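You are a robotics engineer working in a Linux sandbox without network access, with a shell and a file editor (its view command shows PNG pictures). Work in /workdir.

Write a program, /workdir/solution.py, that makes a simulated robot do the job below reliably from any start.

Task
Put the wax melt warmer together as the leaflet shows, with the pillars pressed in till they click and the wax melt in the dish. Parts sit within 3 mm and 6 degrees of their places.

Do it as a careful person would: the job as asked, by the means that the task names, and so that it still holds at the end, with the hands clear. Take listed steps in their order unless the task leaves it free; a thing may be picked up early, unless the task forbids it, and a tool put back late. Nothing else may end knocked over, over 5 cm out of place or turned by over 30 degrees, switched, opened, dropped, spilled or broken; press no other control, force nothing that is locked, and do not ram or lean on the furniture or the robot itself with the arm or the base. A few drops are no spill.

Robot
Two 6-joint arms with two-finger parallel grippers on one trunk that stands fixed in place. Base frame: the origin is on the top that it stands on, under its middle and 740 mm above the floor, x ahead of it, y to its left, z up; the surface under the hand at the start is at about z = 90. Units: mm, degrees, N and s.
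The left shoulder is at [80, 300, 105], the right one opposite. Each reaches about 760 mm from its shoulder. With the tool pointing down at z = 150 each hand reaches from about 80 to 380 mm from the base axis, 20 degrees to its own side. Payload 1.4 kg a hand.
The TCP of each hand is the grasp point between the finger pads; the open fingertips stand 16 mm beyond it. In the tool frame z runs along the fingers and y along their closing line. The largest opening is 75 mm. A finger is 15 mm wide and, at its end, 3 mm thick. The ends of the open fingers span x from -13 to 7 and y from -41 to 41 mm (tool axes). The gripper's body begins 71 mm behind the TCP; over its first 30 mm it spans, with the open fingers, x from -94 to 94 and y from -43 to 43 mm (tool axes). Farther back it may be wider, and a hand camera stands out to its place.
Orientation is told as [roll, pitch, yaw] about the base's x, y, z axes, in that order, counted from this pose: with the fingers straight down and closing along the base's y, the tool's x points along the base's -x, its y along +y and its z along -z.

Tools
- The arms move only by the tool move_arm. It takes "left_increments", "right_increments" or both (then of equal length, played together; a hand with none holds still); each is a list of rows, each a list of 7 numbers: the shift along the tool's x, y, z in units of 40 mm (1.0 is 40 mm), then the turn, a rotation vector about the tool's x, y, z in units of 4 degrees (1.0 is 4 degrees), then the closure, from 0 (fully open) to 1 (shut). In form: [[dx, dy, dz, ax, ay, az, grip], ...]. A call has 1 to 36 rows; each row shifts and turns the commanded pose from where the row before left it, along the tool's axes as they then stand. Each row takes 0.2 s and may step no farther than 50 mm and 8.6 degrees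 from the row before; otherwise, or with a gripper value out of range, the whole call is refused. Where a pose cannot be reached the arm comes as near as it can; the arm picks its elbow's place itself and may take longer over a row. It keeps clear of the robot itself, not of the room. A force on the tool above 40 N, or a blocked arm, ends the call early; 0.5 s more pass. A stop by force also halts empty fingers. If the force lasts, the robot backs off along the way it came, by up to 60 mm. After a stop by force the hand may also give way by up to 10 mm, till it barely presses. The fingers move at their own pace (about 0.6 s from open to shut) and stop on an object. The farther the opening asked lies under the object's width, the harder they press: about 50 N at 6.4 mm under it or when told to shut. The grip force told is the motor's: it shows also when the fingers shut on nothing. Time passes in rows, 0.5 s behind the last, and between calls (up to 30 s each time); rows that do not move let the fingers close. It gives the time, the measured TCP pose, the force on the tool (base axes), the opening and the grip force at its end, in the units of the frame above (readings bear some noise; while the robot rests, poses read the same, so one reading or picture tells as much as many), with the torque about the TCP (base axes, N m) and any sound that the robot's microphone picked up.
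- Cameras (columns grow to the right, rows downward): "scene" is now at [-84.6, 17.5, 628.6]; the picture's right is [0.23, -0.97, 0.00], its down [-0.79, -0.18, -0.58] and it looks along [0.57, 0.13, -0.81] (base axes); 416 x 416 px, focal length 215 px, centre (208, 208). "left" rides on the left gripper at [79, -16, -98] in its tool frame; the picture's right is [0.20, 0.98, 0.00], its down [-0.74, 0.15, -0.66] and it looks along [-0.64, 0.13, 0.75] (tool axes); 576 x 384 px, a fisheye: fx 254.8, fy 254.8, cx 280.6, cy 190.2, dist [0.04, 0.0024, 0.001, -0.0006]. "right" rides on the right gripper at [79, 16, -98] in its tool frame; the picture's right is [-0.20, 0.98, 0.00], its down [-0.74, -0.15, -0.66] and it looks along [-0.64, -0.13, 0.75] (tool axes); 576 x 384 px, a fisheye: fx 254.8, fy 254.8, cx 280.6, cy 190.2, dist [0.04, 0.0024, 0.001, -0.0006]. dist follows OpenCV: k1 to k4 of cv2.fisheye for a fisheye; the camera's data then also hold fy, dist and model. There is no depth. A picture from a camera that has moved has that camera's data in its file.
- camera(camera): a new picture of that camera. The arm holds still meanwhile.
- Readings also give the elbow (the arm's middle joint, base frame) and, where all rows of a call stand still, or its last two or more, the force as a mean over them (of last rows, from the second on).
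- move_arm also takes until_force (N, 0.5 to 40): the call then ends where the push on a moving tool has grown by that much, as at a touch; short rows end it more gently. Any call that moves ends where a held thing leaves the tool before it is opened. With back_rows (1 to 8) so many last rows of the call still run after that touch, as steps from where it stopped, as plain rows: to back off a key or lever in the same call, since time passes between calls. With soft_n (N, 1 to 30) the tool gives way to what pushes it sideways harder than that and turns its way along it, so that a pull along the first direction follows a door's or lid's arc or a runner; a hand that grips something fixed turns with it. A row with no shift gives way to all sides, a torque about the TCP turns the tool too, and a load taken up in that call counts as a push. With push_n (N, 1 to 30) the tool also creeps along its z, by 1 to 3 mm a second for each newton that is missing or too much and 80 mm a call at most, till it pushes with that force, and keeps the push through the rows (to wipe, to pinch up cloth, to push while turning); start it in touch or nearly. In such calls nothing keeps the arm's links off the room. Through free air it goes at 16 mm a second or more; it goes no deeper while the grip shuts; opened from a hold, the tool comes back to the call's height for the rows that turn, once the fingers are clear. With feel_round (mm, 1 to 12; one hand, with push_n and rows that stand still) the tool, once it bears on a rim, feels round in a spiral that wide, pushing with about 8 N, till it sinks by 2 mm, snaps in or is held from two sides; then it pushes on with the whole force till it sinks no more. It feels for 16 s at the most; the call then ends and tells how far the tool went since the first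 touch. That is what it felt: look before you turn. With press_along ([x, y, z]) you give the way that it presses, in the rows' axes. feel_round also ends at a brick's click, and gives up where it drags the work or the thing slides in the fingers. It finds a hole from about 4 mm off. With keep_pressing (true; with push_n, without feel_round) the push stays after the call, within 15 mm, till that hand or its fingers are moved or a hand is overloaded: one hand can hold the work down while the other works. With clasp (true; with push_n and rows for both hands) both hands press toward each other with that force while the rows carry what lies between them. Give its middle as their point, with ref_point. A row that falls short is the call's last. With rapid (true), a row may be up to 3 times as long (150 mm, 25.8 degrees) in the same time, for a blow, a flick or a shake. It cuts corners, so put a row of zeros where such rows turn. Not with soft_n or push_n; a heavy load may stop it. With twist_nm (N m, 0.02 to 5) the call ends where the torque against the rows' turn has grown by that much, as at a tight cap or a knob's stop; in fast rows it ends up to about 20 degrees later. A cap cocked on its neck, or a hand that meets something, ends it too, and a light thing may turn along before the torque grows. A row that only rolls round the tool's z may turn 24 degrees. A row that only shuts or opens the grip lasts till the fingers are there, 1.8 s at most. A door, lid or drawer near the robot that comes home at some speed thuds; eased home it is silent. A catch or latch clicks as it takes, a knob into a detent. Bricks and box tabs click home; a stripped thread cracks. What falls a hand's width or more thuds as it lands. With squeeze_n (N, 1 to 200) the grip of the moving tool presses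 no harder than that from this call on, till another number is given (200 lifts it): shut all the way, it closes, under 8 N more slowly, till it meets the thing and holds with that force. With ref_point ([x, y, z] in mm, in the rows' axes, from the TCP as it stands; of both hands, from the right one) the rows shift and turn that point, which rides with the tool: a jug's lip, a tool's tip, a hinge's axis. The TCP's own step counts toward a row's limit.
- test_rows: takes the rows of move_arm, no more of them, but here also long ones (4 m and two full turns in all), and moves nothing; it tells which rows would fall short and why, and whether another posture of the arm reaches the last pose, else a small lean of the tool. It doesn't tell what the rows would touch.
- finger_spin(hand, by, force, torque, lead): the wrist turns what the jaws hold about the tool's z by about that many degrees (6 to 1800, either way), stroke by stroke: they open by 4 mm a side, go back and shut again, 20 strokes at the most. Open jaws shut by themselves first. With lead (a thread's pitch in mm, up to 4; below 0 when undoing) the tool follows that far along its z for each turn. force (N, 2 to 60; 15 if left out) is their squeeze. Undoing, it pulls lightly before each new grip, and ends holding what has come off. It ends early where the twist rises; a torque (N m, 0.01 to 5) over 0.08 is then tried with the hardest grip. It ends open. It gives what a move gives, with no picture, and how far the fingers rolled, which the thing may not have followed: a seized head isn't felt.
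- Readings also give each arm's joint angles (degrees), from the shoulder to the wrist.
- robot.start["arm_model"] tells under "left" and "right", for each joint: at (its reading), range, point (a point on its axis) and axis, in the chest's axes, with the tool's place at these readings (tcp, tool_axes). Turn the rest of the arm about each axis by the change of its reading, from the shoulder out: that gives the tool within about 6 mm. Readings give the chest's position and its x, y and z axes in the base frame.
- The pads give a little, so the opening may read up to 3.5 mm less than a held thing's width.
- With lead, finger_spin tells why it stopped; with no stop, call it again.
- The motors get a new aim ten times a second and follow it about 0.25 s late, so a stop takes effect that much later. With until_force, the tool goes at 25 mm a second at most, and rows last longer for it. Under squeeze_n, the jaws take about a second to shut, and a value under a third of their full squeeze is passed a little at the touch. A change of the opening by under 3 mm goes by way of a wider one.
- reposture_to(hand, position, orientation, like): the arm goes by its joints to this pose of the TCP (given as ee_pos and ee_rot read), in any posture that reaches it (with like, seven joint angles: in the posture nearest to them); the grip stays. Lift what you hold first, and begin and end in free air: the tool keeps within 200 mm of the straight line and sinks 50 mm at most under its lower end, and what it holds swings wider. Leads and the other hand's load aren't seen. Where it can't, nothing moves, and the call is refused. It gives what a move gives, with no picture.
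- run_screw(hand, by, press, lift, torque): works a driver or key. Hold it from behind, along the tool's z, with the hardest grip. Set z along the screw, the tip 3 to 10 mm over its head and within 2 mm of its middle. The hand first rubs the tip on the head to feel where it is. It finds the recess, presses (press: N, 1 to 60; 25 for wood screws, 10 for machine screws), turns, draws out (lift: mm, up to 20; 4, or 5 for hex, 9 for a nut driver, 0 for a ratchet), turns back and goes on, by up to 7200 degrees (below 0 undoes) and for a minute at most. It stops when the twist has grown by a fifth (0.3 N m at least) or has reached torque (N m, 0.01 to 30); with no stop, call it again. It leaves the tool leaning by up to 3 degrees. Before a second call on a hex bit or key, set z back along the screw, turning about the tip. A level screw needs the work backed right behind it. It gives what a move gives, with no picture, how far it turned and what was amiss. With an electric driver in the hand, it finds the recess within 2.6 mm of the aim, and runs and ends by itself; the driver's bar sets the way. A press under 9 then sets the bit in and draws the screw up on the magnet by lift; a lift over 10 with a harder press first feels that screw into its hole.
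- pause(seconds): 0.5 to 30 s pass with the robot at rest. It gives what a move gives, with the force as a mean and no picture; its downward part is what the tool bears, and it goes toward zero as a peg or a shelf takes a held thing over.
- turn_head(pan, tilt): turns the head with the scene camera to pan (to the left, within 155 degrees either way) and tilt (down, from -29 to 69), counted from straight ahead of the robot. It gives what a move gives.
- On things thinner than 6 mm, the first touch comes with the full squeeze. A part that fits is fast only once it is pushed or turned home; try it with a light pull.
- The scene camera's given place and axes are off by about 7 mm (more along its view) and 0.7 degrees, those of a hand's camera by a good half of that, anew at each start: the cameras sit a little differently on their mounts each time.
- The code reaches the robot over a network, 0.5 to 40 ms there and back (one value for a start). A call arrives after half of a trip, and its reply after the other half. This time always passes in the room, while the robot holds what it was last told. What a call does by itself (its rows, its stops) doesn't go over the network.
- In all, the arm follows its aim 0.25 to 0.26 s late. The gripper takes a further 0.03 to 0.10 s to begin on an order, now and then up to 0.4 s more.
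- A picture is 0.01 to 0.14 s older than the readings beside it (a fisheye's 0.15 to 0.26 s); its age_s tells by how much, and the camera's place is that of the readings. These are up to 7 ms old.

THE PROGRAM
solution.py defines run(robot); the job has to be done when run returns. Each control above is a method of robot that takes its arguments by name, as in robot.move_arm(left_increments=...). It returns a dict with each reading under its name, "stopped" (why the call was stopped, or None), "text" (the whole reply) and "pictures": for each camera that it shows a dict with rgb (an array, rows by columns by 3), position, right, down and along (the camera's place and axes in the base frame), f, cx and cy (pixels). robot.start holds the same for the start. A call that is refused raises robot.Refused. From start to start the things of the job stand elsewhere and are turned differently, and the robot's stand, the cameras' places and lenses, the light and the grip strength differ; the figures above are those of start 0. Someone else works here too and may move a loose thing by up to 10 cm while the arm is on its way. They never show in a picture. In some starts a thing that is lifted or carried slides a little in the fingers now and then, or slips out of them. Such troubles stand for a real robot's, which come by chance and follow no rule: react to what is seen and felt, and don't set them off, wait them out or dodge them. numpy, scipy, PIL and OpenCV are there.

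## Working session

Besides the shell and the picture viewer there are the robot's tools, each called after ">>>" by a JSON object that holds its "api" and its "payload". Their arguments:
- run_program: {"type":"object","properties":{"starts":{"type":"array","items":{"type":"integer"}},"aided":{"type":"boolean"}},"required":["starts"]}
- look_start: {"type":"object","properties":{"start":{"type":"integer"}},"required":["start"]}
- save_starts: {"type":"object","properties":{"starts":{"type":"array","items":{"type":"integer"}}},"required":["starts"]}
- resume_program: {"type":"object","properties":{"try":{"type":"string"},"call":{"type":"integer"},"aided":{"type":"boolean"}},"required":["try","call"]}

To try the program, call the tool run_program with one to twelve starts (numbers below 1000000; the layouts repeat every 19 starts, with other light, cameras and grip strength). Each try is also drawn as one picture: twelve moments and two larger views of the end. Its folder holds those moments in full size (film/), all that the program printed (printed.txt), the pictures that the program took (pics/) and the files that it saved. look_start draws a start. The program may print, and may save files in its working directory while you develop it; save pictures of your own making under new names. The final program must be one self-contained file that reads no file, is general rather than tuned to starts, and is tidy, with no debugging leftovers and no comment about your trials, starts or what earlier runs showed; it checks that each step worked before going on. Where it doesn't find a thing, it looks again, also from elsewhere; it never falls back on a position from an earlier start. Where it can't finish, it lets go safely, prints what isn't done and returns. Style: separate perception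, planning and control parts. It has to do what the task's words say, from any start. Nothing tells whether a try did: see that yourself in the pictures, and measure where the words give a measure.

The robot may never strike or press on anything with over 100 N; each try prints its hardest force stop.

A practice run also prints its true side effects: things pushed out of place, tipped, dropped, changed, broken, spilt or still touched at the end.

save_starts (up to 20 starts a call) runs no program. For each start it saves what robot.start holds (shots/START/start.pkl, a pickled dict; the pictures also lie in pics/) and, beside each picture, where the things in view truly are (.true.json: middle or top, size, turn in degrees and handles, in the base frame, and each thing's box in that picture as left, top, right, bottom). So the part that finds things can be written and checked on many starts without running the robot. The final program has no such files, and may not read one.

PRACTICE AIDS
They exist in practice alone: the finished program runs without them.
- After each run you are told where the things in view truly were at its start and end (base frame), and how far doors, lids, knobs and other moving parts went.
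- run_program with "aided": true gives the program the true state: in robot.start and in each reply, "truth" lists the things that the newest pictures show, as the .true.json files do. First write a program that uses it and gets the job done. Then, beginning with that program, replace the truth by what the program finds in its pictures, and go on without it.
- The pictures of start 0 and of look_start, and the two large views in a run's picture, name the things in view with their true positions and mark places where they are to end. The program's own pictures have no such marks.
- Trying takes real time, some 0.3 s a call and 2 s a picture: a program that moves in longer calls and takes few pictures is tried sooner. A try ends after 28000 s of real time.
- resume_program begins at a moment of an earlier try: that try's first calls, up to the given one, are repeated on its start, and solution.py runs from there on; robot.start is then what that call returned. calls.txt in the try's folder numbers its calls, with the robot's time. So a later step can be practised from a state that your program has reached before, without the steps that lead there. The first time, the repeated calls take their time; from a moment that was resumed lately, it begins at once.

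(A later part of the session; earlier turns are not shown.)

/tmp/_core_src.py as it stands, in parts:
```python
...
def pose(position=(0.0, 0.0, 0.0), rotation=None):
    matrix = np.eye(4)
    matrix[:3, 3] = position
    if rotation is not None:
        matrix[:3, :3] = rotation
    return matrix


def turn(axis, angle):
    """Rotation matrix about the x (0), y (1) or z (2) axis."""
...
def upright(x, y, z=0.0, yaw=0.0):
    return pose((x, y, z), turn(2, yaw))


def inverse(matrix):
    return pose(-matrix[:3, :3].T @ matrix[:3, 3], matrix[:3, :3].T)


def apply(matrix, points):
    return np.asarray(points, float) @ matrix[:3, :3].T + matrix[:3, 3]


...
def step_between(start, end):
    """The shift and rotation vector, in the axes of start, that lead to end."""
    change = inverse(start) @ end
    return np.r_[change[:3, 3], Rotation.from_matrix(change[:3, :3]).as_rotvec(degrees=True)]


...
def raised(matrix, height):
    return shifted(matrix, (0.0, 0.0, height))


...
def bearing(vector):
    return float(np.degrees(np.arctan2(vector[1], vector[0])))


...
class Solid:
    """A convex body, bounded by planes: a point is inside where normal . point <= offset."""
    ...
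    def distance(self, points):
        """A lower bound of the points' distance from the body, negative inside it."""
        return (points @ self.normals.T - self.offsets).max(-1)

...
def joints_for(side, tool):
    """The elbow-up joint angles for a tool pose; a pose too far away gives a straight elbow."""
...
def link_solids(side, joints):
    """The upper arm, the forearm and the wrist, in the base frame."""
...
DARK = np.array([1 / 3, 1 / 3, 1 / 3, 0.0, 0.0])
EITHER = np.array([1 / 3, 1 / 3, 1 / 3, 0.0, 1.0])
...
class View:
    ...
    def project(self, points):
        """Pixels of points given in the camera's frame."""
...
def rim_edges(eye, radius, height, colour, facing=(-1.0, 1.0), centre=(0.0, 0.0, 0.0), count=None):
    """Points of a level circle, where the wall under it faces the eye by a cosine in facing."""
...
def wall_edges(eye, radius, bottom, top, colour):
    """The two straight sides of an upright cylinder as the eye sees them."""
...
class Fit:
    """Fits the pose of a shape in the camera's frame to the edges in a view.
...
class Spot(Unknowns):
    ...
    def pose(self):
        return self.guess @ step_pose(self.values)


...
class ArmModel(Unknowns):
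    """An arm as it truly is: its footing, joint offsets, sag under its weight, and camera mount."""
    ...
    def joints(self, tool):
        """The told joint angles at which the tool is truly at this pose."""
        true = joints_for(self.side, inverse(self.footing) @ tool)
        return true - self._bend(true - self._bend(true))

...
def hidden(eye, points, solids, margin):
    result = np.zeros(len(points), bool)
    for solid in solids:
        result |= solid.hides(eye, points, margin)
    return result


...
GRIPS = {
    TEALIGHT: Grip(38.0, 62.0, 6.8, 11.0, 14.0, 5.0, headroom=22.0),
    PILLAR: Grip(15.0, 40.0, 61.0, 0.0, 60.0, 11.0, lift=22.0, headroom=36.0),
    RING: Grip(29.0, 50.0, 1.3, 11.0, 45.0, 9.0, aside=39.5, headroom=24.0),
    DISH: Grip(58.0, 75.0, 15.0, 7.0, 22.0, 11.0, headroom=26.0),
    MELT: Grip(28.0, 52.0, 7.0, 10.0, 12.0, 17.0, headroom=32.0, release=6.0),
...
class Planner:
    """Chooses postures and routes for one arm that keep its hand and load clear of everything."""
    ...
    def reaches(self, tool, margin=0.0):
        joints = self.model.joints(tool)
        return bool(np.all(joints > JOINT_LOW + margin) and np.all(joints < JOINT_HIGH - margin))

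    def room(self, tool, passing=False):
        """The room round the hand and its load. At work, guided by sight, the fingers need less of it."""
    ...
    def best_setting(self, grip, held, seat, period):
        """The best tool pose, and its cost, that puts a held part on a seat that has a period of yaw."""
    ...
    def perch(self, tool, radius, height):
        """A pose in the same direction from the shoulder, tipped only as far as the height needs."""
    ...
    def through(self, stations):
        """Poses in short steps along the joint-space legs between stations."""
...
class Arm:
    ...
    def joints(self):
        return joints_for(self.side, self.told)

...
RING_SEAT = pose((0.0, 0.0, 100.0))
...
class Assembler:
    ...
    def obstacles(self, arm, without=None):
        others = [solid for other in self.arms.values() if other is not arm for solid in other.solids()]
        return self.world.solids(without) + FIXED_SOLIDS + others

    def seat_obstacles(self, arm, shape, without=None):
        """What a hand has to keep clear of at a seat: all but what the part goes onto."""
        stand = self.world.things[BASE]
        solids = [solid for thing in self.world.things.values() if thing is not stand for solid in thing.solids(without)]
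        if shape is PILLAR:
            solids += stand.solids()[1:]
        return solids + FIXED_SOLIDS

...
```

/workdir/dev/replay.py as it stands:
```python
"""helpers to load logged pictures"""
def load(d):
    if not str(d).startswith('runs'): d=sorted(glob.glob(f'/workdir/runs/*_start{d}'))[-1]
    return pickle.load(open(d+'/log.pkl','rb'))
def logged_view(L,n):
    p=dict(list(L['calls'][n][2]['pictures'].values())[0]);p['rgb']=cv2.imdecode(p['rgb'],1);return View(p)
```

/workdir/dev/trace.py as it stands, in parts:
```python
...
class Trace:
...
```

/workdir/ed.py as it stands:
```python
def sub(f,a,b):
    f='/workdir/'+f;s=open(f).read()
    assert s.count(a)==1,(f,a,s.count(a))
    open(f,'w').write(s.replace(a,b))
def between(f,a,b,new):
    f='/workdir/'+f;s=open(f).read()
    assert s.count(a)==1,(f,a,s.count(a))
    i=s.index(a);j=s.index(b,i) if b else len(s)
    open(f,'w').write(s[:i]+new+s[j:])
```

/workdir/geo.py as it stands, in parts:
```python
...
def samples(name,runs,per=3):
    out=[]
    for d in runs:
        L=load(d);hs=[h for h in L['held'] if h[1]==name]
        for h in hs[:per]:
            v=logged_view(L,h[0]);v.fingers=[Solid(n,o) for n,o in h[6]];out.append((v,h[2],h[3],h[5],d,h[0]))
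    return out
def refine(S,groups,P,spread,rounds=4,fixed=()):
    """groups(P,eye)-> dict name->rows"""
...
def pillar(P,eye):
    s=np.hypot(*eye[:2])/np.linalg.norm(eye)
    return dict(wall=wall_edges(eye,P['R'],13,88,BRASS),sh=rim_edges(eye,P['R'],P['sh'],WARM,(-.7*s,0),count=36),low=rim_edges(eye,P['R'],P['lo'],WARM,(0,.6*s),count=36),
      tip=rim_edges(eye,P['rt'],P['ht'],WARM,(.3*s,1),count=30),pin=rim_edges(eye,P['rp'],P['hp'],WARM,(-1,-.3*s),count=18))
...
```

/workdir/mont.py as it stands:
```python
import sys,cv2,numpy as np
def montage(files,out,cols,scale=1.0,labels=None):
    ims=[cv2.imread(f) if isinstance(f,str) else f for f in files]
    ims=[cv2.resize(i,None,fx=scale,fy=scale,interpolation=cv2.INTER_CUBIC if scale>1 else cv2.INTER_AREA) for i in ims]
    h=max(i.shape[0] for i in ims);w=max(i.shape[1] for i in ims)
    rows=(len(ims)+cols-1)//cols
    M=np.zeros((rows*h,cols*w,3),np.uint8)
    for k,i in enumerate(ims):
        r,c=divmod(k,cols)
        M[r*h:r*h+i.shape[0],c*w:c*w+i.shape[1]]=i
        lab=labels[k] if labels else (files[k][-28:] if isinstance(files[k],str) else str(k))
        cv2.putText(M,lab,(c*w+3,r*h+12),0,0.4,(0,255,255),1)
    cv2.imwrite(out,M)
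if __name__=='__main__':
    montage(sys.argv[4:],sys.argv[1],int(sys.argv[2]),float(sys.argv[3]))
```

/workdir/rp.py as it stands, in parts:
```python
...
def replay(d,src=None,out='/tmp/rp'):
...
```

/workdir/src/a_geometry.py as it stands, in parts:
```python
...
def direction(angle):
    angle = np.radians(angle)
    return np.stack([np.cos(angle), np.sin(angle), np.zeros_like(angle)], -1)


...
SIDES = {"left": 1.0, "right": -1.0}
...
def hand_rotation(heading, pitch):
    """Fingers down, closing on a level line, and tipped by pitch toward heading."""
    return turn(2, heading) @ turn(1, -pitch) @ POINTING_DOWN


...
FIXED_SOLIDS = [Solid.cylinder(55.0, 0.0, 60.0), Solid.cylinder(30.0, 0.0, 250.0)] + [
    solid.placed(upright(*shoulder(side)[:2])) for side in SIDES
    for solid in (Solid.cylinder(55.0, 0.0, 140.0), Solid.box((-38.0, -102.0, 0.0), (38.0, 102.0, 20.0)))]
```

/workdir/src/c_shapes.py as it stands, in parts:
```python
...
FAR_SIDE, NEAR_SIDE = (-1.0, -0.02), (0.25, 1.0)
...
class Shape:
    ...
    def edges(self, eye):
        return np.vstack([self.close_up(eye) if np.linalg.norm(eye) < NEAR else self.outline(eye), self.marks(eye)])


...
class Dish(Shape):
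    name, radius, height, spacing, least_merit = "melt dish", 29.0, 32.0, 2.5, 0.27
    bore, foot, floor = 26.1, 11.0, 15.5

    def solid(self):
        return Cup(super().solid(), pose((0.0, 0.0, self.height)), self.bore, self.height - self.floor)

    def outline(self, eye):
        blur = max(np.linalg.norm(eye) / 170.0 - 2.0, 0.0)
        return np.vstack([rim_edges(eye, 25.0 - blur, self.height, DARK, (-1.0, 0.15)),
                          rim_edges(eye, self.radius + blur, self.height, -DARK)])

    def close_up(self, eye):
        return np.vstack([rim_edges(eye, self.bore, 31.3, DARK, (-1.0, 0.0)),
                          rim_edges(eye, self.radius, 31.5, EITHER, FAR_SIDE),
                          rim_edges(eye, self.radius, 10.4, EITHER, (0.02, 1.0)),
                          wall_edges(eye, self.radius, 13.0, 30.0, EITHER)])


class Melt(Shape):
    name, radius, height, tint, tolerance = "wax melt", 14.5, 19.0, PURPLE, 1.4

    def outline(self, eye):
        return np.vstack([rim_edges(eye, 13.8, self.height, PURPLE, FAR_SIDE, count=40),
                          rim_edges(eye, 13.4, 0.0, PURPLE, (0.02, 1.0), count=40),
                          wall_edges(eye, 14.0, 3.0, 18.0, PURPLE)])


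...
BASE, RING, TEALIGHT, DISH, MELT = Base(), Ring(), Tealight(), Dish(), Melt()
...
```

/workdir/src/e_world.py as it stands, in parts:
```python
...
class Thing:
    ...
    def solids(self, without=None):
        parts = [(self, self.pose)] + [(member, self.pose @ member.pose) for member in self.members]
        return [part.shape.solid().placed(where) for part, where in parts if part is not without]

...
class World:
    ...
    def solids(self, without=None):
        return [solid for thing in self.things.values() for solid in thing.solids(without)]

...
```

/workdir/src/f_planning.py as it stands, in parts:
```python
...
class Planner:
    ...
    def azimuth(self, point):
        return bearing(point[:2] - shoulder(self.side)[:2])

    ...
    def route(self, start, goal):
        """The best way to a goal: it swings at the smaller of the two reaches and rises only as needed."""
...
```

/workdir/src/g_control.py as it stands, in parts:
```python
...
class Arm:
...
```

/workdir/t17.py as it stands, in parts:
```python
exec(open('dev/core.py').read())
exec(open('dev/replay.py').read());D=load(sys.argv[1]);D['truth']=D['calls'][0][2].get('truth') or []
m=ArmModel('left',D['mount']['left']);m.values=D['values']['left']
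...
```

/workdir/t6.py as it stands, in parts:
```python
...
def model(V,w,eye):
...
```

View /workdir/v/sv.png

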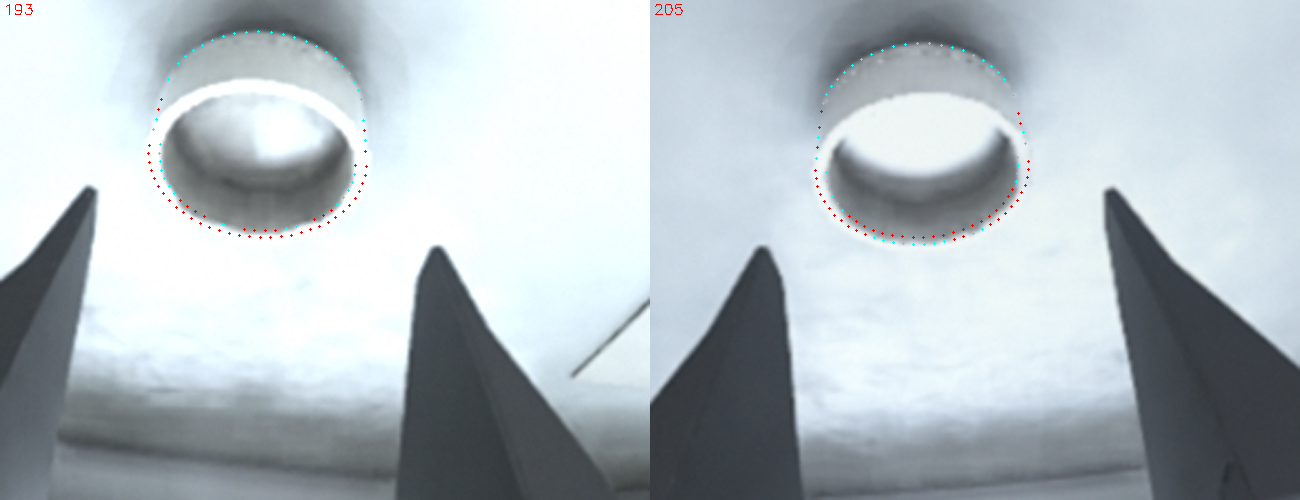

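```bash
cd /workdir; export OMP_NUM_THREADS=1; cat dev/core.py; cat > t18.py <<'E'
exec(open('geo.py').read().split("if __name__")[0])
runs=[r for r in sorted(glob.glob('runs/01[2-5]*')) if os.path.exists(r+'/log.pkl')]
S=[]
for d in runs:
    L=load(d)
    for h in L.get('seen',[]):
        if h[1]=='melt dish' and np.linalg.norm(h[2][:3,3])<200 and h[0]>40:
            v=logged_view(L,h[0]);v.fingers=[Solid(n,o) for n,o in h[6]]
            w=h[5]@h[2];w=upright(w[0,3],w[1,3],0,bearing(w[:2,0]))
            S.append((v,inverse(h[5])@w,None,h[5],d,h[0]))
print(len(S))
pickle.dump([(s[4],s[5]) for s in S],open('v/dishviews.pkl','wb'))
P=dict(ri=26.,hi=31.,ro=28.6,ho=31.5,rn=28.8,hn=31.,rin=26.,rb=28.6,hb=10.,R=29.)
ps=refine(S,dish,P,(2,2,.15,.2,.2,.1),fixed=('R','ho'),rounds=6)
print(np.round([ (s[3]@p)[2,3] for s,p in zip(S,ps)],1))
ims=[]
for s,p in list(zip(S,ps))[::3]:
    c=s[0].project(apply(p,(0,0,20.)));x,y=np.clip(c.astype(int)-(70,70),0,(436,244))
    ims.append(cv2.resize(np.clip(s[0].image[y:y+140,x:x+140,2::-1],0,255).astype(np.uint8),None,fx=2,fy=2,interpolation=cv2.INTER_CUBIC))
while len(ims)%5: ims.append(0*ims[0])
cv2.imwrite('v/sv.png',np.vstack([np.hstack(ims[i:i+5]) for i in range(0,min(len(ims),15),5)]))
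E
rm -f v/sv.png; python3 t18.py
```

```text
import glob,pickle,os,sys
import numpy as np
np.set_printoptions(precision=2,suppress=True,linewidth=200)
_src='\n'.join(open(f).read() for f in sorted(glob.glob('/workdir/src/*.py')))
open('/tmp/_core_src.py','w').write(_src)
exec(compile(_src,'/tmp/_core_src.py','exec'))
sys.path.insert(0,'/workdir')
from mont import montage
def told(r,side): return pose(r[side+'_ee_pos'],Rotation.from_euler('xyz',r[side+'_ee_rot'],degrees=True).as_matrix()@POINTING_DOWN)
def draw(view,fits,box=None,k=3):
    im=cv2.resize(np.clip(view.image[...,:3],0,255).astype(np.uint8)[...,::-1],None,fx=k,fy=k,interpolation=cv2.INTER_CUBIC)
    allp=[]
    for f in fits:
        if not hasattr(f,'rows'): continue
        px=view.project(apply(f.pose,f.rows[:,:3]));allp.append(px)
        for p,m in zip(px,f.matched): cv2.circle(im,tuple(((p+.5)*k-.5).round().astype(int)),1,(0,255,0) if m else (0,0,255),-1)
    if box:
        c=(np.vstack(allp).min(0)+np.vstack(allp).max(0))/2 if allp else np.array([288,130])
        x0,y0=np.clip(c-box/2,0,[view.image.shape[1]-box,view.image.shape[0]-box]).astype(int)
        im=im[y0*k:(y0+box)*k,x0*k:(x0+box)*k]
    return im
32
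{'ri': 26.17, 'hi': 31.09, 'ro': 29.11, 'ho': 31.5, 'rn': 29.03, 'hn': 31.81, 'rin': 25.87, 'rb': 29.18, 'hb': 10.67, 'R': 29.0}
   inner n 29 matched 0.72 med 0.02 mad 0.51 con 39
   far n 33 matched 0.87 med 0.01 mad 0.22 con 32
   near n 21 matched 0.89 med 0.01 mad 0.23 con 27
   innear n 19 matched 0.89 med -0.00 mad 0.20 con 34
   bottom n 23 matched 0.95 med 0.01 mad 0.13 con 26
   wall n 8 matched 0.73 med -0.05 mad 0.49 con 13
[ 0.9  0.1  0.1  0.1  1.6  2.3  2.1  1.2  0.8  1.1  0.1  0.1 -0.1  1.   0.7  1.   1.2  1.   0.1  0.7  1.3  0.9  0.7 -0.1 -0.1 -0.1  0.8  1.   0.7  0.2  0.3  0.3]
```

View /workdir/v/sv.png

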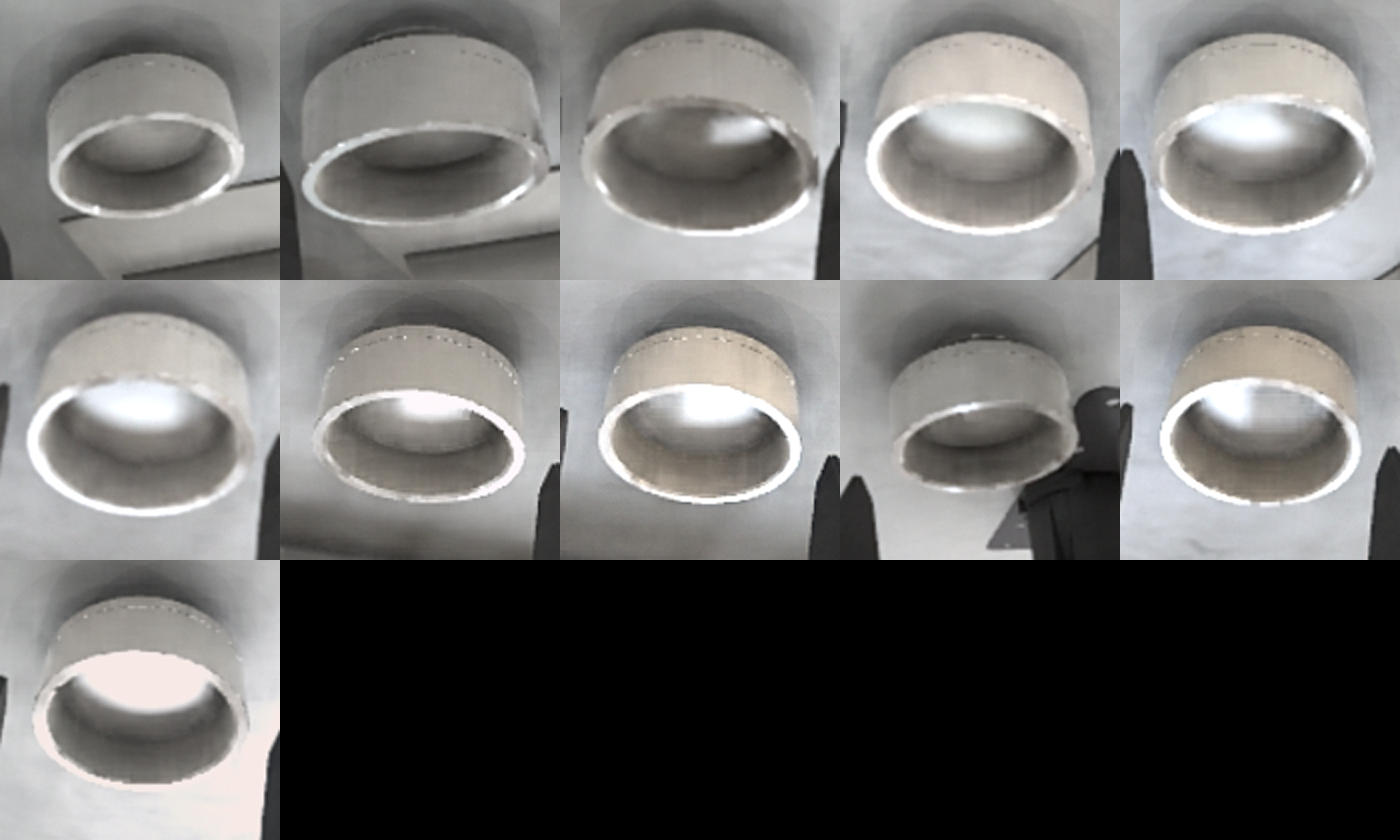

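```bash
cd /workdir; export OMP_NUM_THREADS=1; python3 - <<'E'
from ed import *
between('src/c_shapes.py','''        return np.vstack([rim_edges(eye, self.bore, 31.3, DARK, (-1.0, 0.0)),''','class Melt','''        near = (0.1, 1.0)
        return np.vstack([rim_edges(eye, 26.3, 31.1, DARK, (-1.0, 0.0), count=40),
                          rim_edges(eye, 29.3, 31.5, EITHER, FAR_SIDE, count=26),
                          rim_edges(eye, 26.0, 31.5, DARK, near, count=26),
                          rim_edges(eye, 29.2, 31.8, -DARK, near),
                          rim_edges(eye, 29.35, 10.55, EITHER, (0.02, 1.0)),
                          wall_edges(eye, 29.2, 13.0, 27.0, EITHER)])


''')
sub('src/c_shapes.py','''    name, radius, height, spacing, least_merit = "melt dish", 29.0, 32.0, 2.5, 0.27''','''    name, radius, height, spacing, least_merit, tolerance = "melt dish", 29.0, 32.0, 2.5, 0.27, 1.25''')
E
cat > t19.py <<'E'
exec(open('dev/core.py').read());exec(open('dev/replay.py').read())
runs=[r for r in sorted(glob.glob('runs/01[2-5]*')) if os.path.exists(r+'/log.pkl')]
for d in runs:
    L=load(d);out=[]
    items=[(h[0],h[2],h[6],'T') for h in L.get('seen',[]) if h[1]=='melt dish' and np.linalg.norm(h[2][:3,3])<200 and h[0]>40]
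    items+=[(h[0],h[2],h[6],'H') for h in L['held'] if h[1]=='melt dish']
    for n,p,bl,k in items:
        v=logged_view(L,n);bl=[Solid(a,b) for a,b in bl]
        def edges_at(w):
            rows=DISH.edges(inverse(w)[:3,3]);return rows[~hidden(np.zeros(3),apply(w,rows[:,:3]),bl,1.)]
        f=Fit(v,edges_at,p,np.diag([2,2,2,.5,.5,.1])**2,tolerance=DISH.tolerance)
        out.append(f"{k}{f.share:.2f}({step_between(p,f.pose)[2]:.1f})")
    if out: print(d[5:],*out)
E
python3 t19.py
cat > t20.py <<'E'
import sys;sys.path.insert(0,'.')
from rp import replay
G,L=replay('runs/014_start10');globals().update({k:v for k,v in G.items() if not k.startswith('__')})
job=Trace.job;arm=job.arms['left'];stand=job.world.things[BASE];load=arm.load;grip=GRIPS[RING]
planner = Planner(arm.model, job.seat_obstacles(arm, load.shape), arm.opening + 10.0)
tool, cost = planner.best_setting(grip, load.pose, stand.pose @ RING_SEAT, 120.)
goal=raised(tool,grip.headroom)
P=Planner(arm.model, job.obstacles(arm), arm.opening, (load.shape,load.pose))
print(cost,arm.joints,arm.model.joints(goal),P.room(arm.pose,True),P.room(goal,True),arm.pose[:3,3],goal[:3,3])
for h in (0,20,40,80,120,160): print(h,P.room(raised(arm.pose,h),True),P.reaches(raised(arm.pose,h)))
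for r in (170,200,230,300):
  for h in (35,100,165,200,235):
    a,b=P.perch(arm.pose,r,h),P.perch(goal,r,h)
    print(r,h,a is not None and round(P.room(a,True)),b is not None and round(P.room(b,True)), a is not None and b is not None and [round(min(P.room(t,True) for t in P.through(s))) for s in ([arm.pose,a],[a,b],[b,goal])])
E
python3 t20.py
```

```text
012_start0 H0.72(-0.4) H0.79(-0.7) H0.79(-0.6) H0.78(-0.6) H0.79(-0.5) H0.78(-0.5) H0.86(-0.5)
012_start1 H0.65(-0.3) H0.82(-0.8) H0.84(-0.8) H0.86(-0.8) H0.71(-1.2) H0.91(-2.2) H0.85(-2.1) H0.88(-2.2) H0.87(-2.2) H0.86(-2.2) H0.91(-2.2) H0.71(-1.2) H0.72(0.1) H0.73(0.1) H0.77(-2.0) H0.81(-2.0)
012_start3 H0.80(-0.5) H0.77(-1.1) H0.76(-1.2) H0.77(-1.1) H0.84(-1.1) H0.84(-1.1)
012_start7 H0.78(-0.6) H0.72(-0.5) H0.77(-0.6) H0.74(-0.5) H0.76(-0.5) H0.87(-0.4)
012_start8 H0.81(-0.5) H0.77(-0.2) H0.82(-0.7) H0.81(-0.5) H0.83(-0.5)
013_start0 T0.97(0.1) T0.99(-1.2) T0.90(-0.8) T0.89(-1.0) H0.74(-0.4) H0.76(-0.5) H0.83(-0.4) H0.80(-0.4) H0.80(-0.5)
013_start1 T0.91(2.9) T0.76(1.8) T0.79(2.3) H0.55(0.2) H0.73(-0.3) H0.75(-0.8) H0.74(-0.8) H0.80(-0.7) H0.82(-0.7)
013_start4 T0.98(-1.2) T0.89(-0.9) T0.87(-0.7) H0.79(0.5) H0.83(-0.3) H0.82(-0.6) H0.90(-0.6)
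014_start11 T0.97(-1.4) T0.92(-0.8) T0.86(-0.8) H0.82(0.4) H0.78(-1.0) H0.82(-0.8) H0.90(0.1)
014_start12 T0.98(-1.3) T0.83(-0.9) T0.75(-0.7) H0.73(1.1) H0.74(-1.2) H0.78(-1.3) H0.81(-1.0)
014_start9 T0.90(-0.7) T0.89(-0.9) T0.90(-0.9) T0.86(-0.5) H0.80(-0.4) H0.84(-0.4) H0.79(-0.1) H0.81(-0.0) H0.85(0.1)
015_start14 T0.94(-1.0) T0.93(-0.8) T0.89(-0.7) H0.88(-0.3) H0.83(-0.6) H0.79(-0.4) H0.85(-0.8) H0.84(-0.4)
015_start15 T0.96(-0.9) T0.89(-0.4) T0.91(-0.5)
015_start16 T0.93(-1.0) T0.95(-0.7) T0.91(-0.6) H0.76(-0.6) H0.80(-0.6) H0.88(-0.6) H0.91(-0.6)
015_start18 T0.92(-0.7) T0.81(-0.8) T0.76(-0.7) H0.74(-0.4) H0.87(-0.6) H0.87(-0.6) H0.87(-0.6) H0.88(-0.6) H0.88(-0.6) H0.86(-0.7)
sol.Trouble: no clear way for the left hand
0.5042568365263028 [80.3  26.97 90.71 53.16 91.79  6.25] [ 28.76  -6.05 105.82  72.3   87.64 -21.33] 13.248534347747807 14.999899290141556 [123.53 -74.07  31.81] [272.3  192.15 142.32]
0 13.248534347747807 True
20 15.973288574560527 True
40 15.973288574560527 True
80 29.657262226067175 True
120 29.657262226067175 True
160 29.68008411511687 False
170 35 -2 -8 [-26, -8, -8]
170 100 21 -6 [-11, -6, -7]
170 165 29 38 [-11, 29, 15]
170 200 37 47 [-10, 37, 15]
170 235 42 59 [-10, 42, 15]
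200 35 -4 -9 [-30, -9, -9]
200 100 21 -5 [-11, -7, -5]
200 165 21 38 [-11, 21, 15]
200 200 20 61 [-11, 20, 15]
200 235 19 70 [-11, 19, 15]
230 35 -23 -7 [-30, -23, -7]
230 100 2 -2 [-11, -6, -4]
230 165 2 38 [-11, 2, 15]
230 200 1 67 [-11, 1, 15]
230 235 0 82 [-11, 0, 15]
300 35 -26 -7 [-26, -26, -7]
300 100 -8 0 [-8, -8, -5]
300 165 -8 38 [-8, -8, 15]
300 200 -8 67 [-8, -8, 15]
300 235 -8 97 [-8, -8, 15]
```

```bash
cd /workdir; export OMP_NUM_THREADS=1; cat src/a_geometry.py src/b_vision.py src/c_shapes.py src/d_calibration.py src/e_world.py src/f_planning.py src/g_control.py > solution.py; cat >> solution.py <<'E'

import pickle
def run(robot):
    rng=np.random.default_rng(1);out=[]
    arms={s:Arm(robot,s) for s in SIDES}
    for side,arm in arms.items():
        other=arms['left' if side=='right' else 'right']
        P=Planner(arm.model,FIXED_SOLIDS+other.solids(),60.);n=0
        while n<130:
            c=[(0,0),(60,300),(60,-300)][rng.integers(3)]
            p=np.r_[c,0]+direction(rng.uniform(-100,100))*rng.uniform(90,190)+(0,0,rng.choice([22,30,80,125]))
            az=P.azimuth(p);tool=pose(p,hand_rotation(az+rng.uniform(-105,105),rng.uniform(-10,50)))
            if not P.reaches(tool,2) or not -5<P.room(tool)<45: continue
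            top=raised(tool,70.)
            if not P.reaches(top,2): continue
            path=P.route(arm.pose,top)
            if path is None: continue
            path=path[::max(1,len(path)//8)]+[top,tool]
            rows=[[*map(float,np.r_[s[:3]/40,s[3:]/4]),0.2] for s in (step_between(a,b) for a,b in zip(path,path[1:]))]
            try: r=robot.test_rows(**{side+'_increments':rows})
            except robot.Refused as e: print(e);continue
            n+=1
            out.append((side,tool,len(rows),r['text']))
    pickle.dump((out,{s:a.model.told_mount for s,a in arms.items()}),open('probe.pkl','wb'))
E
```

```text
(no output)
```

>>> {"api": "run_program", "payload": {"starts": [15], "aided": true}}

```text
start 15: the program ran to its end; ended at 141 s after 260 calls; force stops 0; side effects: none; picture: runs/016_start15/film.png
truly, at the start (base frame, mm): slate base middle [261.0, -1.0, 11.0], turned 164.0 degrees; tealight middle [369.0, 437.0, 8.0], turned 49.0 degrees; dish ring middle [346.0, 165.0, 5.0], turned -23.0 degrees; melt dish middle [138.0, 196.0, 16.0], turned 81.0 degrees; wax melt middle [453.0, 345.0, 10.0], turned -24.0 degrees; brass pillar middle [521.0, 309.0, 60.0], turned -114.0 degrees; brass pillar middle [503.0, 268.0, 60.0], turned -114.0 degrees; brass pillar middle [484.0, 227.0, 60.0], turned -114.0 degrees; pillar rack middle [503.0, 268.0, 11.0], turned -114.0 degrees; warmer leaflet middle [632.0, 118.0, 133.0], turned -135.0 degrees; second window handle middle [520.0, -228.0, 487.0], turned to 0.0 degrees (shut 0.0, open 90.0)
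truly, at the end (base frame, mm): slate base middle [261.0, -1.0, 11.0], turned 164.0 degrees; tealight middle [369.0, 437.0, 8.0], turned 49.0 degrees; dish ring middle [346.0, 165.0, 5.0], turned -23.0 degrees; melt dish middle [138.0, 196.0, 16.0], turned 81.0 degrees; wax melt middle [453.0, 345.0, 10.0], turned -24.0 degrees; brass pillar middle [521.0, 309.0, 60.0], turned -114.0 degrees; brass pillar middle [503.0, 268.0, 60.0], turned -114.0 degrees; brass pillar middle [484.0, 227.0, 60.0], turned -114.0 degrees; pillar rack middle [503.0, 268.0, 11.0], turned -114.0 degrees; warmer leaflet middle [632.0, 118.0, 133.0], turned -135.0 degrees; second window handle middle [520.0, -228.0, 487.0], turned to 0.0 degrees (shut 0.0, open 90.0)
truly, parts that move: second window handle turns from 0 (shut) to 90 (open) degrees: 0 at the start, 0 to 0 on the way, 0 at the end
```

```bash
cd /workdir; export OMP_NUM_THREADS=1; cat > t21.py <<'E'
exec(open('dev/core.py').read())
import re,collections
out,mounts=pickle.load(open('runs/016_start15/probe.pkl','rb'))
print(collections.Counter(re.sub(r'[-\d.]+','#',o[3])[:230] for o in out).most_common(6))
res=[]
for side,tool,n,text in out:
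    m=ArmModel(side,mounts[side]);P=Planner(m,[],60.)
    j=joints_for(side,tool);pts=apply(tool,P.points);nb=len(P.body)
    o='left' if side=='right' else 'right'
    k={'left':2,'right':4}
    d=dict(pole=min(FIXED_SOLIDS[0].distance(pts).min(),FIXED_SOLIDS[1].distance(pts).min()),own=FIXED_SOLIDS[k[side]].distance(pts).min(),other=FIXED_SOLIDS[k[o]].distance(pts).min(),upper=link_solids(side,j)[0].distance(pts).min(),
      plate=min(FIXED_SOLIDS[3].distance(pts).min(),FIXED_SOLIDS[5].distance(pts).min()))
    bad='meet' in text
    res.append((bad,side,d,tool,j))
print(sum(r[0] for r in res),len(res))
for key in ('pole','own','other','upper','plate'):
    sel=[r for r in res if min(r[2],key=r[2].get)==key]
    print(key,'bad',sorted(round(r[2][key]) for r in sel if r[0]),'\n    ok',sorted(round(r[2][key]) for r in sel if not r[0]))
E
python3 t21.py
```

```text
[('every row is in reach', 223), ("left hand would fall short: row # (row #: the arm would meet the robot's body; short by # mm and # degrees; no clear posture reaches the last pose from here; it does with the tool turned by [#, #, #] degrees about the base axes)", 11), ("right hand would fall short: row # (row #: the arm would meet the robot's body; short by # mm and # degrees; no clear posture reaches the last pose from here; it does with the tool turned by [#, #, #] degrees about the base axes)", 9), ("left hand would fall short: row # (row #: the arm would meet the robot's body; short by # mm and # degrees; no clear posture reaches the last pose from here)", 7), ("right hand would fall short: row # (row #: the arm would meet the robot's body; short by # mm and # degrees; no clear posture reaches the last pose from here)", 3), ('left hand would fall short: row #, #, # (row #: the arm would meet the other arm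; short by # mm and # degrees; no clear posture reaches the last pose from here; it does with the tool turned by [#, #, #] degrees about the base axes', 1)]
37 260
pole bad [-2, -2, -1, 0, 2, 3, 14, 19, 21] 
    ok [-2, -1, -1, 1, 2, 2, 3, 4, 4, 4, 4, 4, 5, 5, 7, 7, 7, 7, 7, 8, 8, 8, 9, 9, 9, 10, 10, 10, 10, 10, 11, 11, 13, 13, 13, 13, 13, 14, 15, 15, 15, 16, 16, 17, 17, 17, 18, 18, 18, 19, 19, 19, 19, 19, 22, 22, 22, 22, 22, 22, 22, 24, 24, 25, 27, 27, 27, 27, 28, 29, 29, 29, 30, 30, 31, 31, 31, 31, 31, 31, 32, 33, 33, 33, 37, 38, 38, 38, 39, 39, 39, 41, 42, 42, 44, 45, 46, 48, 55, 67, 78]
own bad [9] 
    ok [0, 10, 13, 14, 16, 21, 21, 21, 25, 26, 29]
other bad [-2, 22] 
    ok [15, 26, 33, 34, 36, 41, 44, 56, 68]
upper bad [-2, -2, -1, -1, -1, -1, -1, 0, 3, 9, 9, 10, 17, 17] 
    ok [-1, 0, 1, 1, 2, 2, 2, 3, 3, 3, 4, 5, 5, 5, 6, 6, 6, 6, 7, 7, 7, 7, 8, 8, 9, 9, 9, 9, 10, 10, 10, 10, 10, 10, 11, 12, 12, 13, 14, 14, 15, 15, 15, 15, 16, 16, 16, 17, 17, 17, 17, 17, 18, 18, 18, 19, 20, 20, 21, 22, 22, 22, 22, 23, 28, 28, 30, 35, 36, 37, 39, 39, 40, 42, 42, 45, 47, 47]
plate bad [-2, -1, 1, 2, 4, 6, 6, 10, 11, 11, 47] 
    ok [16, 18, 20, 20, 20, 22, 22, 26, 27, 28, 28, 33, 33, 33, 34, 34, 37, 40, 40, 43, 43, 46, 48, 49]
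```

```bash
cd /workdir; export OMP_NUM_THREADS=1; cat >> t21.py <<'E'
print()
for bad,side,d,tool,j in res:
    if bad and min(d.values())>8:
        m=ArmModel(side,mounts[side]);P=Planner(m,[],60.);pts=apply(tool,P.points)
        allS=FIXED_SOLIDS+link_solids(side,j)[:1]
        D=np.array([s.distance(pts) for s in allS]);a,b=np.unravel_index(D.argmin(),D.shape)
        print(side,tool[:3,3].round(),j.round(),'solid',a,'pt',P.points[b].round(),round(D.min()))
print()
part=upright(133,195)
for side in SIDES:
    m=ArmModel(side,mounts[side]);P=Planner(m,FIXED_SOLIDS,75.);print(side)
    for pitch in range(-20,51,10):
        row=[]
        for tw in range(-110,111,10):
            t=GRIPS[DISH].tool(part,P.azimuth(part[:3,3])+tw,pitch)
            row.append('%3d'%P.room(t) if P.reaches(t,1) else '  .')
        print('%3d'%pitch,''.join(row))
E
python3 t21.py | tail -36
```

```text
plate bad [-2, -1, 1, 2, 4, 6, 6, 10, 11, 11, 47] 
    ok [16, 18, 20, 20, 20, 22, 22, 26, 27, 28, 28, 33, 33, 33, 34, 34, 37, 40, 40, 43, 43, 46, 48, 49]

left [ 72. 452.  22.] [-67. -18. 144.  55.  93. -62.] solid 3 pt [  8. -38.  -2.] 11
left [ 51. 133.  22.] [ 81. -20. 144.  55.  94.  83.] solid 0 pt [ 14. -66. -60.] 21
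left [ 45. 471.  22.] [-64. -15. 147.  58. 135. 104.] solid 6 pt [-32.  66. -60.] 17
left [ 165. -154.   80.] [ 75.  35.  69.  58.  76. -36.] solid 5 pt [ -5. -30.  16.] 47
left [ 46. 470.  22.] [-124.  -43.  161.   39.   48.  -57.] solid 3 pt [ 74. -31. -83.] 10
left [-19. 151.  30.] [111.  -3. 131.  58.  88.  19.] solid 1 pt [ -80.   38. -230.] 14
left [  82. -152.   22.] [ 88.  43.  68.  67.  77. -78.] solid 5 pt [-10.  34.  -2.] 11
left [ 87. 154.  30.] [ 89. -18. 142.  55.  89. -40.] solid 6 pt [ 74. -31. -83.] 9
left [ 134. -156.   22.] [ 77.  42.  71.  61.  66. -74.] solid 4 pt [-94.  66. -60.] 22
right [  60. -461.   22.] [-66. -14. 143.  55.  99. -65.] solid 6 pt [ 14.  66. -60.] 17
right [  85. -462.   22.] [-103.  -29.  152.   50.   54.  -77.] solid 6 pt [  -1.   66. -100.] 9
right [ 106. -479.   30.] [-67. -47. 159.  32. 105.  20.] solid 4 pt [  93.    4. -111.] 9
right [  -5. -119.   22.] [119.  -5. 134.  52.  90. -44.] solid 0 pt [  8. -51. -46.] 19
right [ 141. -442.   22.] [ -92.  -19.  149.   58.   45. -102.] solid 6 pt [-32.  66. -73.] 10

left
-20 -12-10 -8 -2  0  0 -4 -6 -4 -1  1  4  4  5  5 14 23 20  8 -2 -8-10-12
-10 -14 -9-10 -5  2  0 -5-10-17-15-12 -9 -9 -8  3 13 15  6  2 -5-10 -9-14
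  0  -9 -7 -8 -6 -5 -1 -5-12-24-29-28-27-24 -9  2 11  4 -1 -5 -6 -8 -7 -9
 10 -12 -7 -6 -9 -9 -8 -5-13-24-39-39-36-27-12  0 -1 -5 -8 -9 -9 -6 -7-12
 20   .-13 -5 -6 -9-13-14-14-25-45-52-50-33-11 -8-14-14-13 -9 -6 -5-13  .
 30   .  .  . -9-11-15-22-21-25-45-56-54-33-11-12-22-22-15-11 -9  .  .  .
 40   .  .  .  .-14-17-25-33-26-45-57-54-33-17-26-33-25-17-14  .  .  .  .
 50   .  .  .  .  .  .-26-40-38-44  .  .  .-28-38-40-26  .  .  .  .  .  .
right
-20   5  5  .  .  .  .  .  .  .  .  .  .  .  .  .  .  .  .  .  .  .-17 -7
-10 -11 -5  .  .  .  .  .  .  .  .  .  .  .  .  .  .  .  .  .  .  .-17 -6
  0 -24-12  .  .  .  .  .  .  .  .  .  .  .  .  .  .  .  .  .  .  .-16 -6
 10   .  .  .  . -3  0  3  2 -1-10-21-33-31-21-14-10-12-16-24  .  .  .  .
 20   .  .  .-12 -6  0  3  2 -1 -9-19-21-16 -6  1  4  3 -1 -8-19  .  .  .
 30   .  .  .-17 -6  0  3  2 -1 -8-10 -7  0  4 17 21 20 16  8 -2  .  .  .
 40   .  .  .-17 -6  0  3  2 -1 -2 -5 -4  0  6 16 29 33 33 27 15  .  .  .
 50   .  .  .-16 -6  0  3  3  0  0 -4 -8  0  5 10 10 10 10 10 10  .  .  .
```

```bash
cd /workdir; export OMP_NUM_THREADS=1; python3 - <<'E'
import re
t=open('runs/014_start12/dev.txt').read().split('== fit_part ')[3]
t=t[t.index('== put'):]
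for l in t.split('\n'):
    if ' picture' in l: continue
    l=re.sub(r' +',' ',l).replace('move_arm ','').replace("'until_force'",'uf').replace('the force on the tool changed by as much as was asked','FORCE').replace('[ ','[').replace(' ]',']')
    print(l[:150])
E
cat > t22.py <<'E'
exec(open('dev/core.py').read());exec(open('dev/replay.py').read())
for d in sorted(glob.glob('runs/01[2-5]*')):
    L=load(d);tr={}
    for n,kw,r in L['calls']:
        for t in r.get('truth') or []: tr[t['name']]=t
    hs=[h for h in L['held'] if h[1]=='wax melt']
    if not hs: continue
    cam=hs[-1][5];w,di,b=[np.array(tr[k]['middle']) for k in ('wax melt','melt dish','slate base')]
    hd=bearing(w-cam[:3,3]);print(d[5:],'wax-base',turn(2,-hd)@(w-b),'dish-base',turn(2,-hd)@(di-b), 'held-gripped',step_between(np.eye(4),hs[0][3]@hs[0][2]@inverse(hs[0][4]))[:3],step_between(np.eye(4),hs[-1][3]@hs[-1][2]@inverse(hs[0][4]))[:3])
print(tr['wax melt'])
E
python3 t22.py
```

```text
== put left 
#110 left n=12 t=147.5 [293.5, 266.1, 120.2] F [2.9, 0.7, 0.1] w 14.0 51.2 
 held brass pillar ok sh 0.94 n 60 sur 2.4 [-0.59 0.49 -0.56 0.08 -0.06 -0.01]
 sight #112 slate base ok sh 0.93 n 205 sur 1.4 [314.41 307.8 0.38] yaw 160.5 tilt 0.1
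 offset [1.42 34.24]
#113 left n=4 t=150.2 [294.3, 264.7, 100.9] F [2.6, -0.8, -0.7] w 14.0 51.1 
 held brass pillar ok sh 0.78 n 51 sur 1.7 [-0.33 0.39 -0.18 -0.09 -0. 0.05]
 sight #115 slate base ok sh 0.95 n 194 sur 1.1 [314.43 308.5 0.52] yaw 160.6 tilt 0.1
 offset [1.1 14.41]
#116 left n=2 t=152.4 [294.6, 266.8, 101.2] F [-2.0, 0.5, -1.0] w 14.0 51.3 
 held brass pillar ok sh 0.77 n 50 sur 1.6 [-0.32 0.36 -0.06 -0.16 -0.03 0.07]
 sight #118 slate base ok sh 0.95 n 192 sur 1.0 [314.37 308.99 0.15] yaw 160.7 tilt 0.1
 offset [0.31 14.83]
#119 left n=6 t=155.5 {uf: 11.0} [295.5, 266.1, 85.0] F [1.1, -0.1, 3.9] w 14.0 51.0 {'heard': 'snap'}
 held brass pillar SLIP ok sh 0.91 n 42 sur 2.6 [4.61 0.26 10.77 -1.05 -4.63 0.35]
 sight #121 slate base ok sh 0.90 n 180 sur 1.1 [314.06 308.87 0.28] yaw 160.6 tilt 0.1
 offset [6.94 -12.99]
#122 left n=3 t=157.9 {uf: 20.0} [297.9, 266.0, 89.9] F [-2.2, 0.3, -8.1] w 14.0 50.9 
#123 left n=1 t=158.6 [297.9, 265.9, 88.9] F [0.6, -1.2, 3.2] w 14.0 50.8 
 held brass pillar ok sh 0.88 n 43 sur 1.1 [4.14 0.36 11.11 -1.08 -5.33 0.37]
 sight #125 slate base ok sh 0.70 n 136 sur 3.2 [313.37 308.41 0.95] yaw 160.2 tilt 0.2
 offset [5.6 -10.71]
#126 left n=1 t=160.9 [298.0, 265.7, 88.8] F [-0.2, -1.2, 0.4] w 24.1 0.0 
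#127 left n=6 t=162.7 [295.2, 266.5, 133.5] F [0.6, -0.7, -1.0] w 24.1 0.1 
 sight #129 slate base ok sh 0.90 n 215 sur 1.3 [310.42 307.16 -0.27] yaw 160.8 tilt 0.1
 member brass pillar ok sh 1.00 n 56 sur 1.1 [-0.5 0.29 -0.32 0.05 0.22 0.]
Traceback (most recent call last):
  File "/workdir/t22.py", line 8, in <module>
    cam=hs[-1][5];w,di,b=[np.array(tr[k]['middle']) for k in ('wax melt','melt dish','slate base')]
                                   ~~~~~^^^^^^^^^^
KeyError: 'middle'
```

```bash
cd /workdir; export OMP_NUM_THREADS=1; rm -f v/sv.png; python3 sv.py runs/014_start12 118,121,125 290 190 150 220 3; python3 - <<'E'
exec(open('dev/core.py').read());exec(open('dev/replay.py').read())
L=load('runs/014_start12');print(L['calls'][0][2]['truth'][4])
E
```

```text
(660, 1350, 3)
{'name': 'wax melt', 'centre': [462.0, 384.0, 10.0], 'size': [29.0, 29.0, 19.0], 'yaw': 53.0, 'tilt': 0, 'foot_top_z': [0.0, 19.0]}
```

View /workdir/v/sv.png

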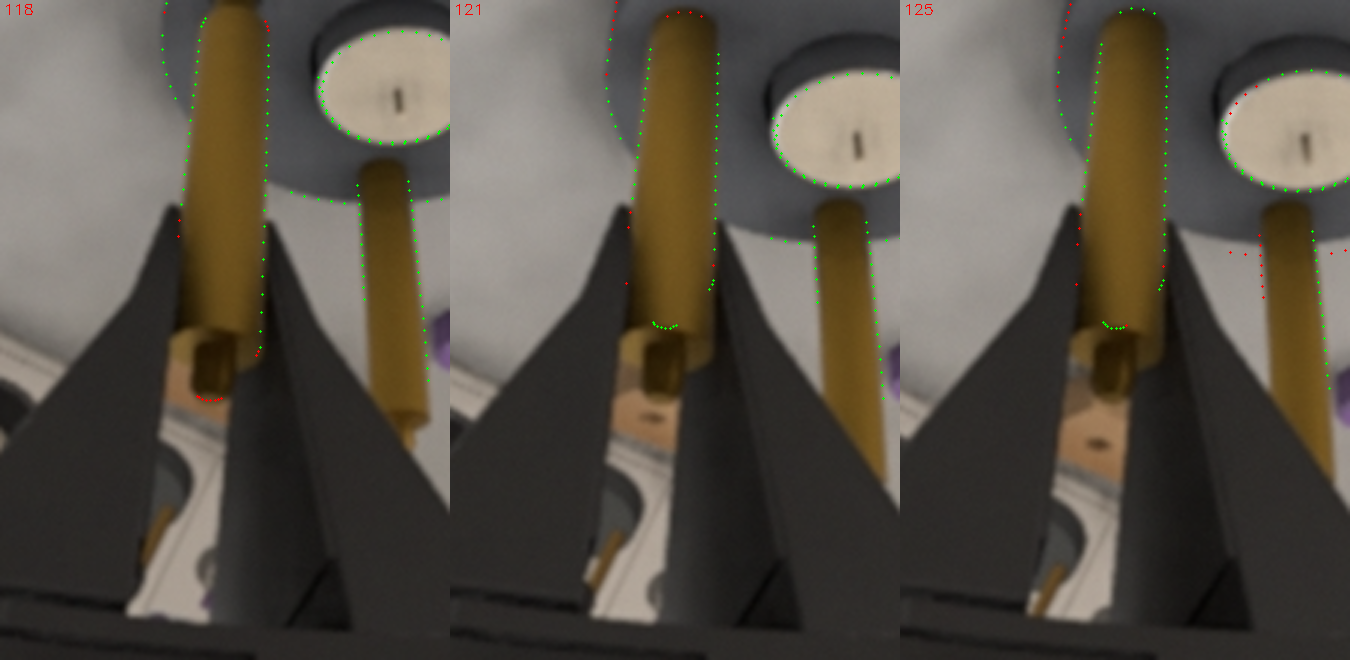

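```bash
cd /workdir; export OMP_NUM_THREADS=1; sed -i "s/\['middle'\]/['centre']/" t22.py; python3 t22.py; python3 - <<'E'
exec(open('geo.py').read().split("if __name__")[0])
runs=[r for r in sorted(glob.glob('runs/01[3-5]*')) if os.path.exists(r+'/log.pkl')]
def pillar2(P,eye):
    s=np.hypot(*eye[:2])/np.linalg.norm(eye)
    d=pillar(P,eye)
    d.update(nearsh=rim_edges(eye,P['R'],P['sh2'],EITHER,(.35*s,1),count=30),pinw=wall_edges(eye,P['rw'],91,98,EITHER),pin2=rim_edges(eye,P['rp'],P['hp2'],EITHER,(-1,-.3*s),count=14),
      farsh=rim_edges(eye,P['R'],P['sh'],EITHER,(-.85*s,-.2*s),count=24),pinfoot=rim_edges(eye,P['rw'],P['pf'],EITHER,(.3*s,1),count=14))
    return d
refine(samples('brass pillar',runs,2),pillar2,dict(R=7.5,sh=89.,lo=11.,rt=4.8,ht=.8,rp=2.2,hp=98.,sh2=89.,rw=2.6,hp2=98.,pf=89.),(1,1,1,1,1,.1),fixed=('R','hp'))
S=[]
for d in runs:
    L=load(d)
    for h in L.get('seen',[]):
        if h[1]=='wax melt' and np.linalg.norm(h[2][:3,3])<200 and h[0]>40:
            v=logged_view(L,h[0]);v.fingers=[Solid(n,o) for n,o in h[6]]
            w=h[5]@h[2];w=upright(w[0,3],w[1,3],0,bearing(w[:2,0]))
            S.append((v,inverse(h[5])@w,None,h[5],d,h[0]))
ps=refine(S,melt,dict(rt=14.3,H=19.,rb=14.3,hb=0.,R=14.3),(2,2,.05,.1,.1,.1),fixed=('H',),rounds=5)
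print(np.round([ (s[3]@p)[2,3] for s,p in zip(S,ps)],1))
E
```

```text
012_start0 wax-base [  0.68   0.73 146.  ] dish-base [  0.68   0.73 103.  ] held-gripped [-0.98  0.11 -0.88] [-0.92  0.06 -0.9 ]
012_start3 wax-base [  0.99  -1.01 112.  ] dish-base [  0.01   1.   103.  ] held-gripped [0.42 0.06 0.29] [1.59 0.09 2.72]
012_start7 wax-base [  1.87   1.23 112.  ] dish-base [  0.88   1.11 103.  ] held-gripped [-0.65  0.06  0.06] [-0.7   0.06  0.05]
012_start8 wax-base [ -1.74   0.99 112.  ] dish-base [  0.5    0.87 103.  ] held-gripped [-0.08  0.49 -0.7 ] [-0.13  0.36 -0.44]
013_start0 wax-base [  1.38   1.45 112.  ] dish-base [  0.69   0.72 103.  ] held-gripped [-0.66  0.01 -0.32] [-0.71 -0.01 -0.25]
013_start1 wax-base [ -1.39   0.26 112.  ] dish-base [  0.   0. 103.] held-gripped [-1.14  0.11 -0.77] [-1.27  0.09 -0.66]
013_start4 wax-base [  0.7    1.23 112.  ] dish-base [  1.93   0.53 103.  ] held-gripped [-0.62  0.14 -0.26] [ 0.34  0.03 -0.21]
014_start11 wax-base [  0.55  -1.3  112.  ] dish-base [  0.38   0.93 103.  ] held-gripped [-0.46  0.15 -0.  ] [ 0.25  0.18 -0.23]
014_start12 wax-base [  0.21   0.98 112.  ] dish-base [  0.98  -0.21 103.  ] held-gripped [-0.37  0.46 -0.45] [ 0.21  0.29 -0.34]
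014_start9 wax-base [  0.92  -0.4  112.  ] dish-base [  1.32   0.52 103.  ] held-gripped [-0.6   0.17 -0.37] [-0.24  0.14 -0.28]
015_start14 wax-base [  0.41   0.91 112.  ] dish-base [  0.41   0.91 103.  ] held-gripped [-0.91  0.26 -0.39] [-0.44  0.17 -0.29]
015_start16 wax-base [  1.27  -0.63 112.  ] dish-base [  0.95   0.32 103.  ] held-gripped [-0.67  0.28 -0.36] [-0.68  0.23 -0.49]
015_start18 wax-base [  0.84   1.14 112.  ] dish-base [  0.99   0.15 103.  ] held-gripped [-0.3   0.25  0.15] [0.31 0.2  0.38]
{'name': 'wax melt', 'centre': [381.0, 178.0, 123.0], 'size': [29.0, 29.0, 19.0], 'yaw': -83.0, 'tilt': 0, 'foot_top_z': [113.0, 132.0]}
{'R': 7.5, 'sh': 89.58, 'lo': 10.52, 'rt': 4.37, 'ht': -1.64, 'rp': 1.84, 'hp': 98.0, 'sh2': 88.12, 'rw': 3.53, 'hp2': 98.11, 'pf': 88.65}
   wall n 33 matched 0.82 med 0.24 mad 0.33 con 15
   sh n 1 matched 0.88 med 0.05 mad 0.37 con 14
   low n 6 matched 0.73 med 0.35 mad 0.45 con 16
   tip n 11 matched 1.00 med -0.00 mad 0.07 con 18
   pin n 7 matched 0.88 med 0.07 mad 0.22 con 13
   nearsh n 11 matched 0.87 med 0.01 mad 0.24 con 18
   pinw n 4 matched 0.79 med -0.19 mad 0.39 con 30
   pin2 n 6 matched 0.93 med 0.03 mad 0.13 con 42
   farsh n 1 matched 0.82 med -0.10 mad 0.20 con 43
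   pinfoot n 6 matched 0.67 med 0.00 mad 0.23 con 6
{'rt': 14.12, 'H': 19.0, 'rb': 14.31, 'hb': 2.75, 'R': 14.6}
   far n 15 matched 1.00 med 0.01 mad 0.28 con 12
   bottom n 12 matched 0.98 med -0.02 mad 0.33 con 8
   wall n 10 matched 0.99 med 0.00 mad 0.18 con 9
[ 0.  0.  0.  0.  0.  0. -0. -0. -0. -0. -0. -0. -0. -0. -0. -0. -0. -0. -0. -0. -0. -0. -0. -0. -0. -0. -0.]
```

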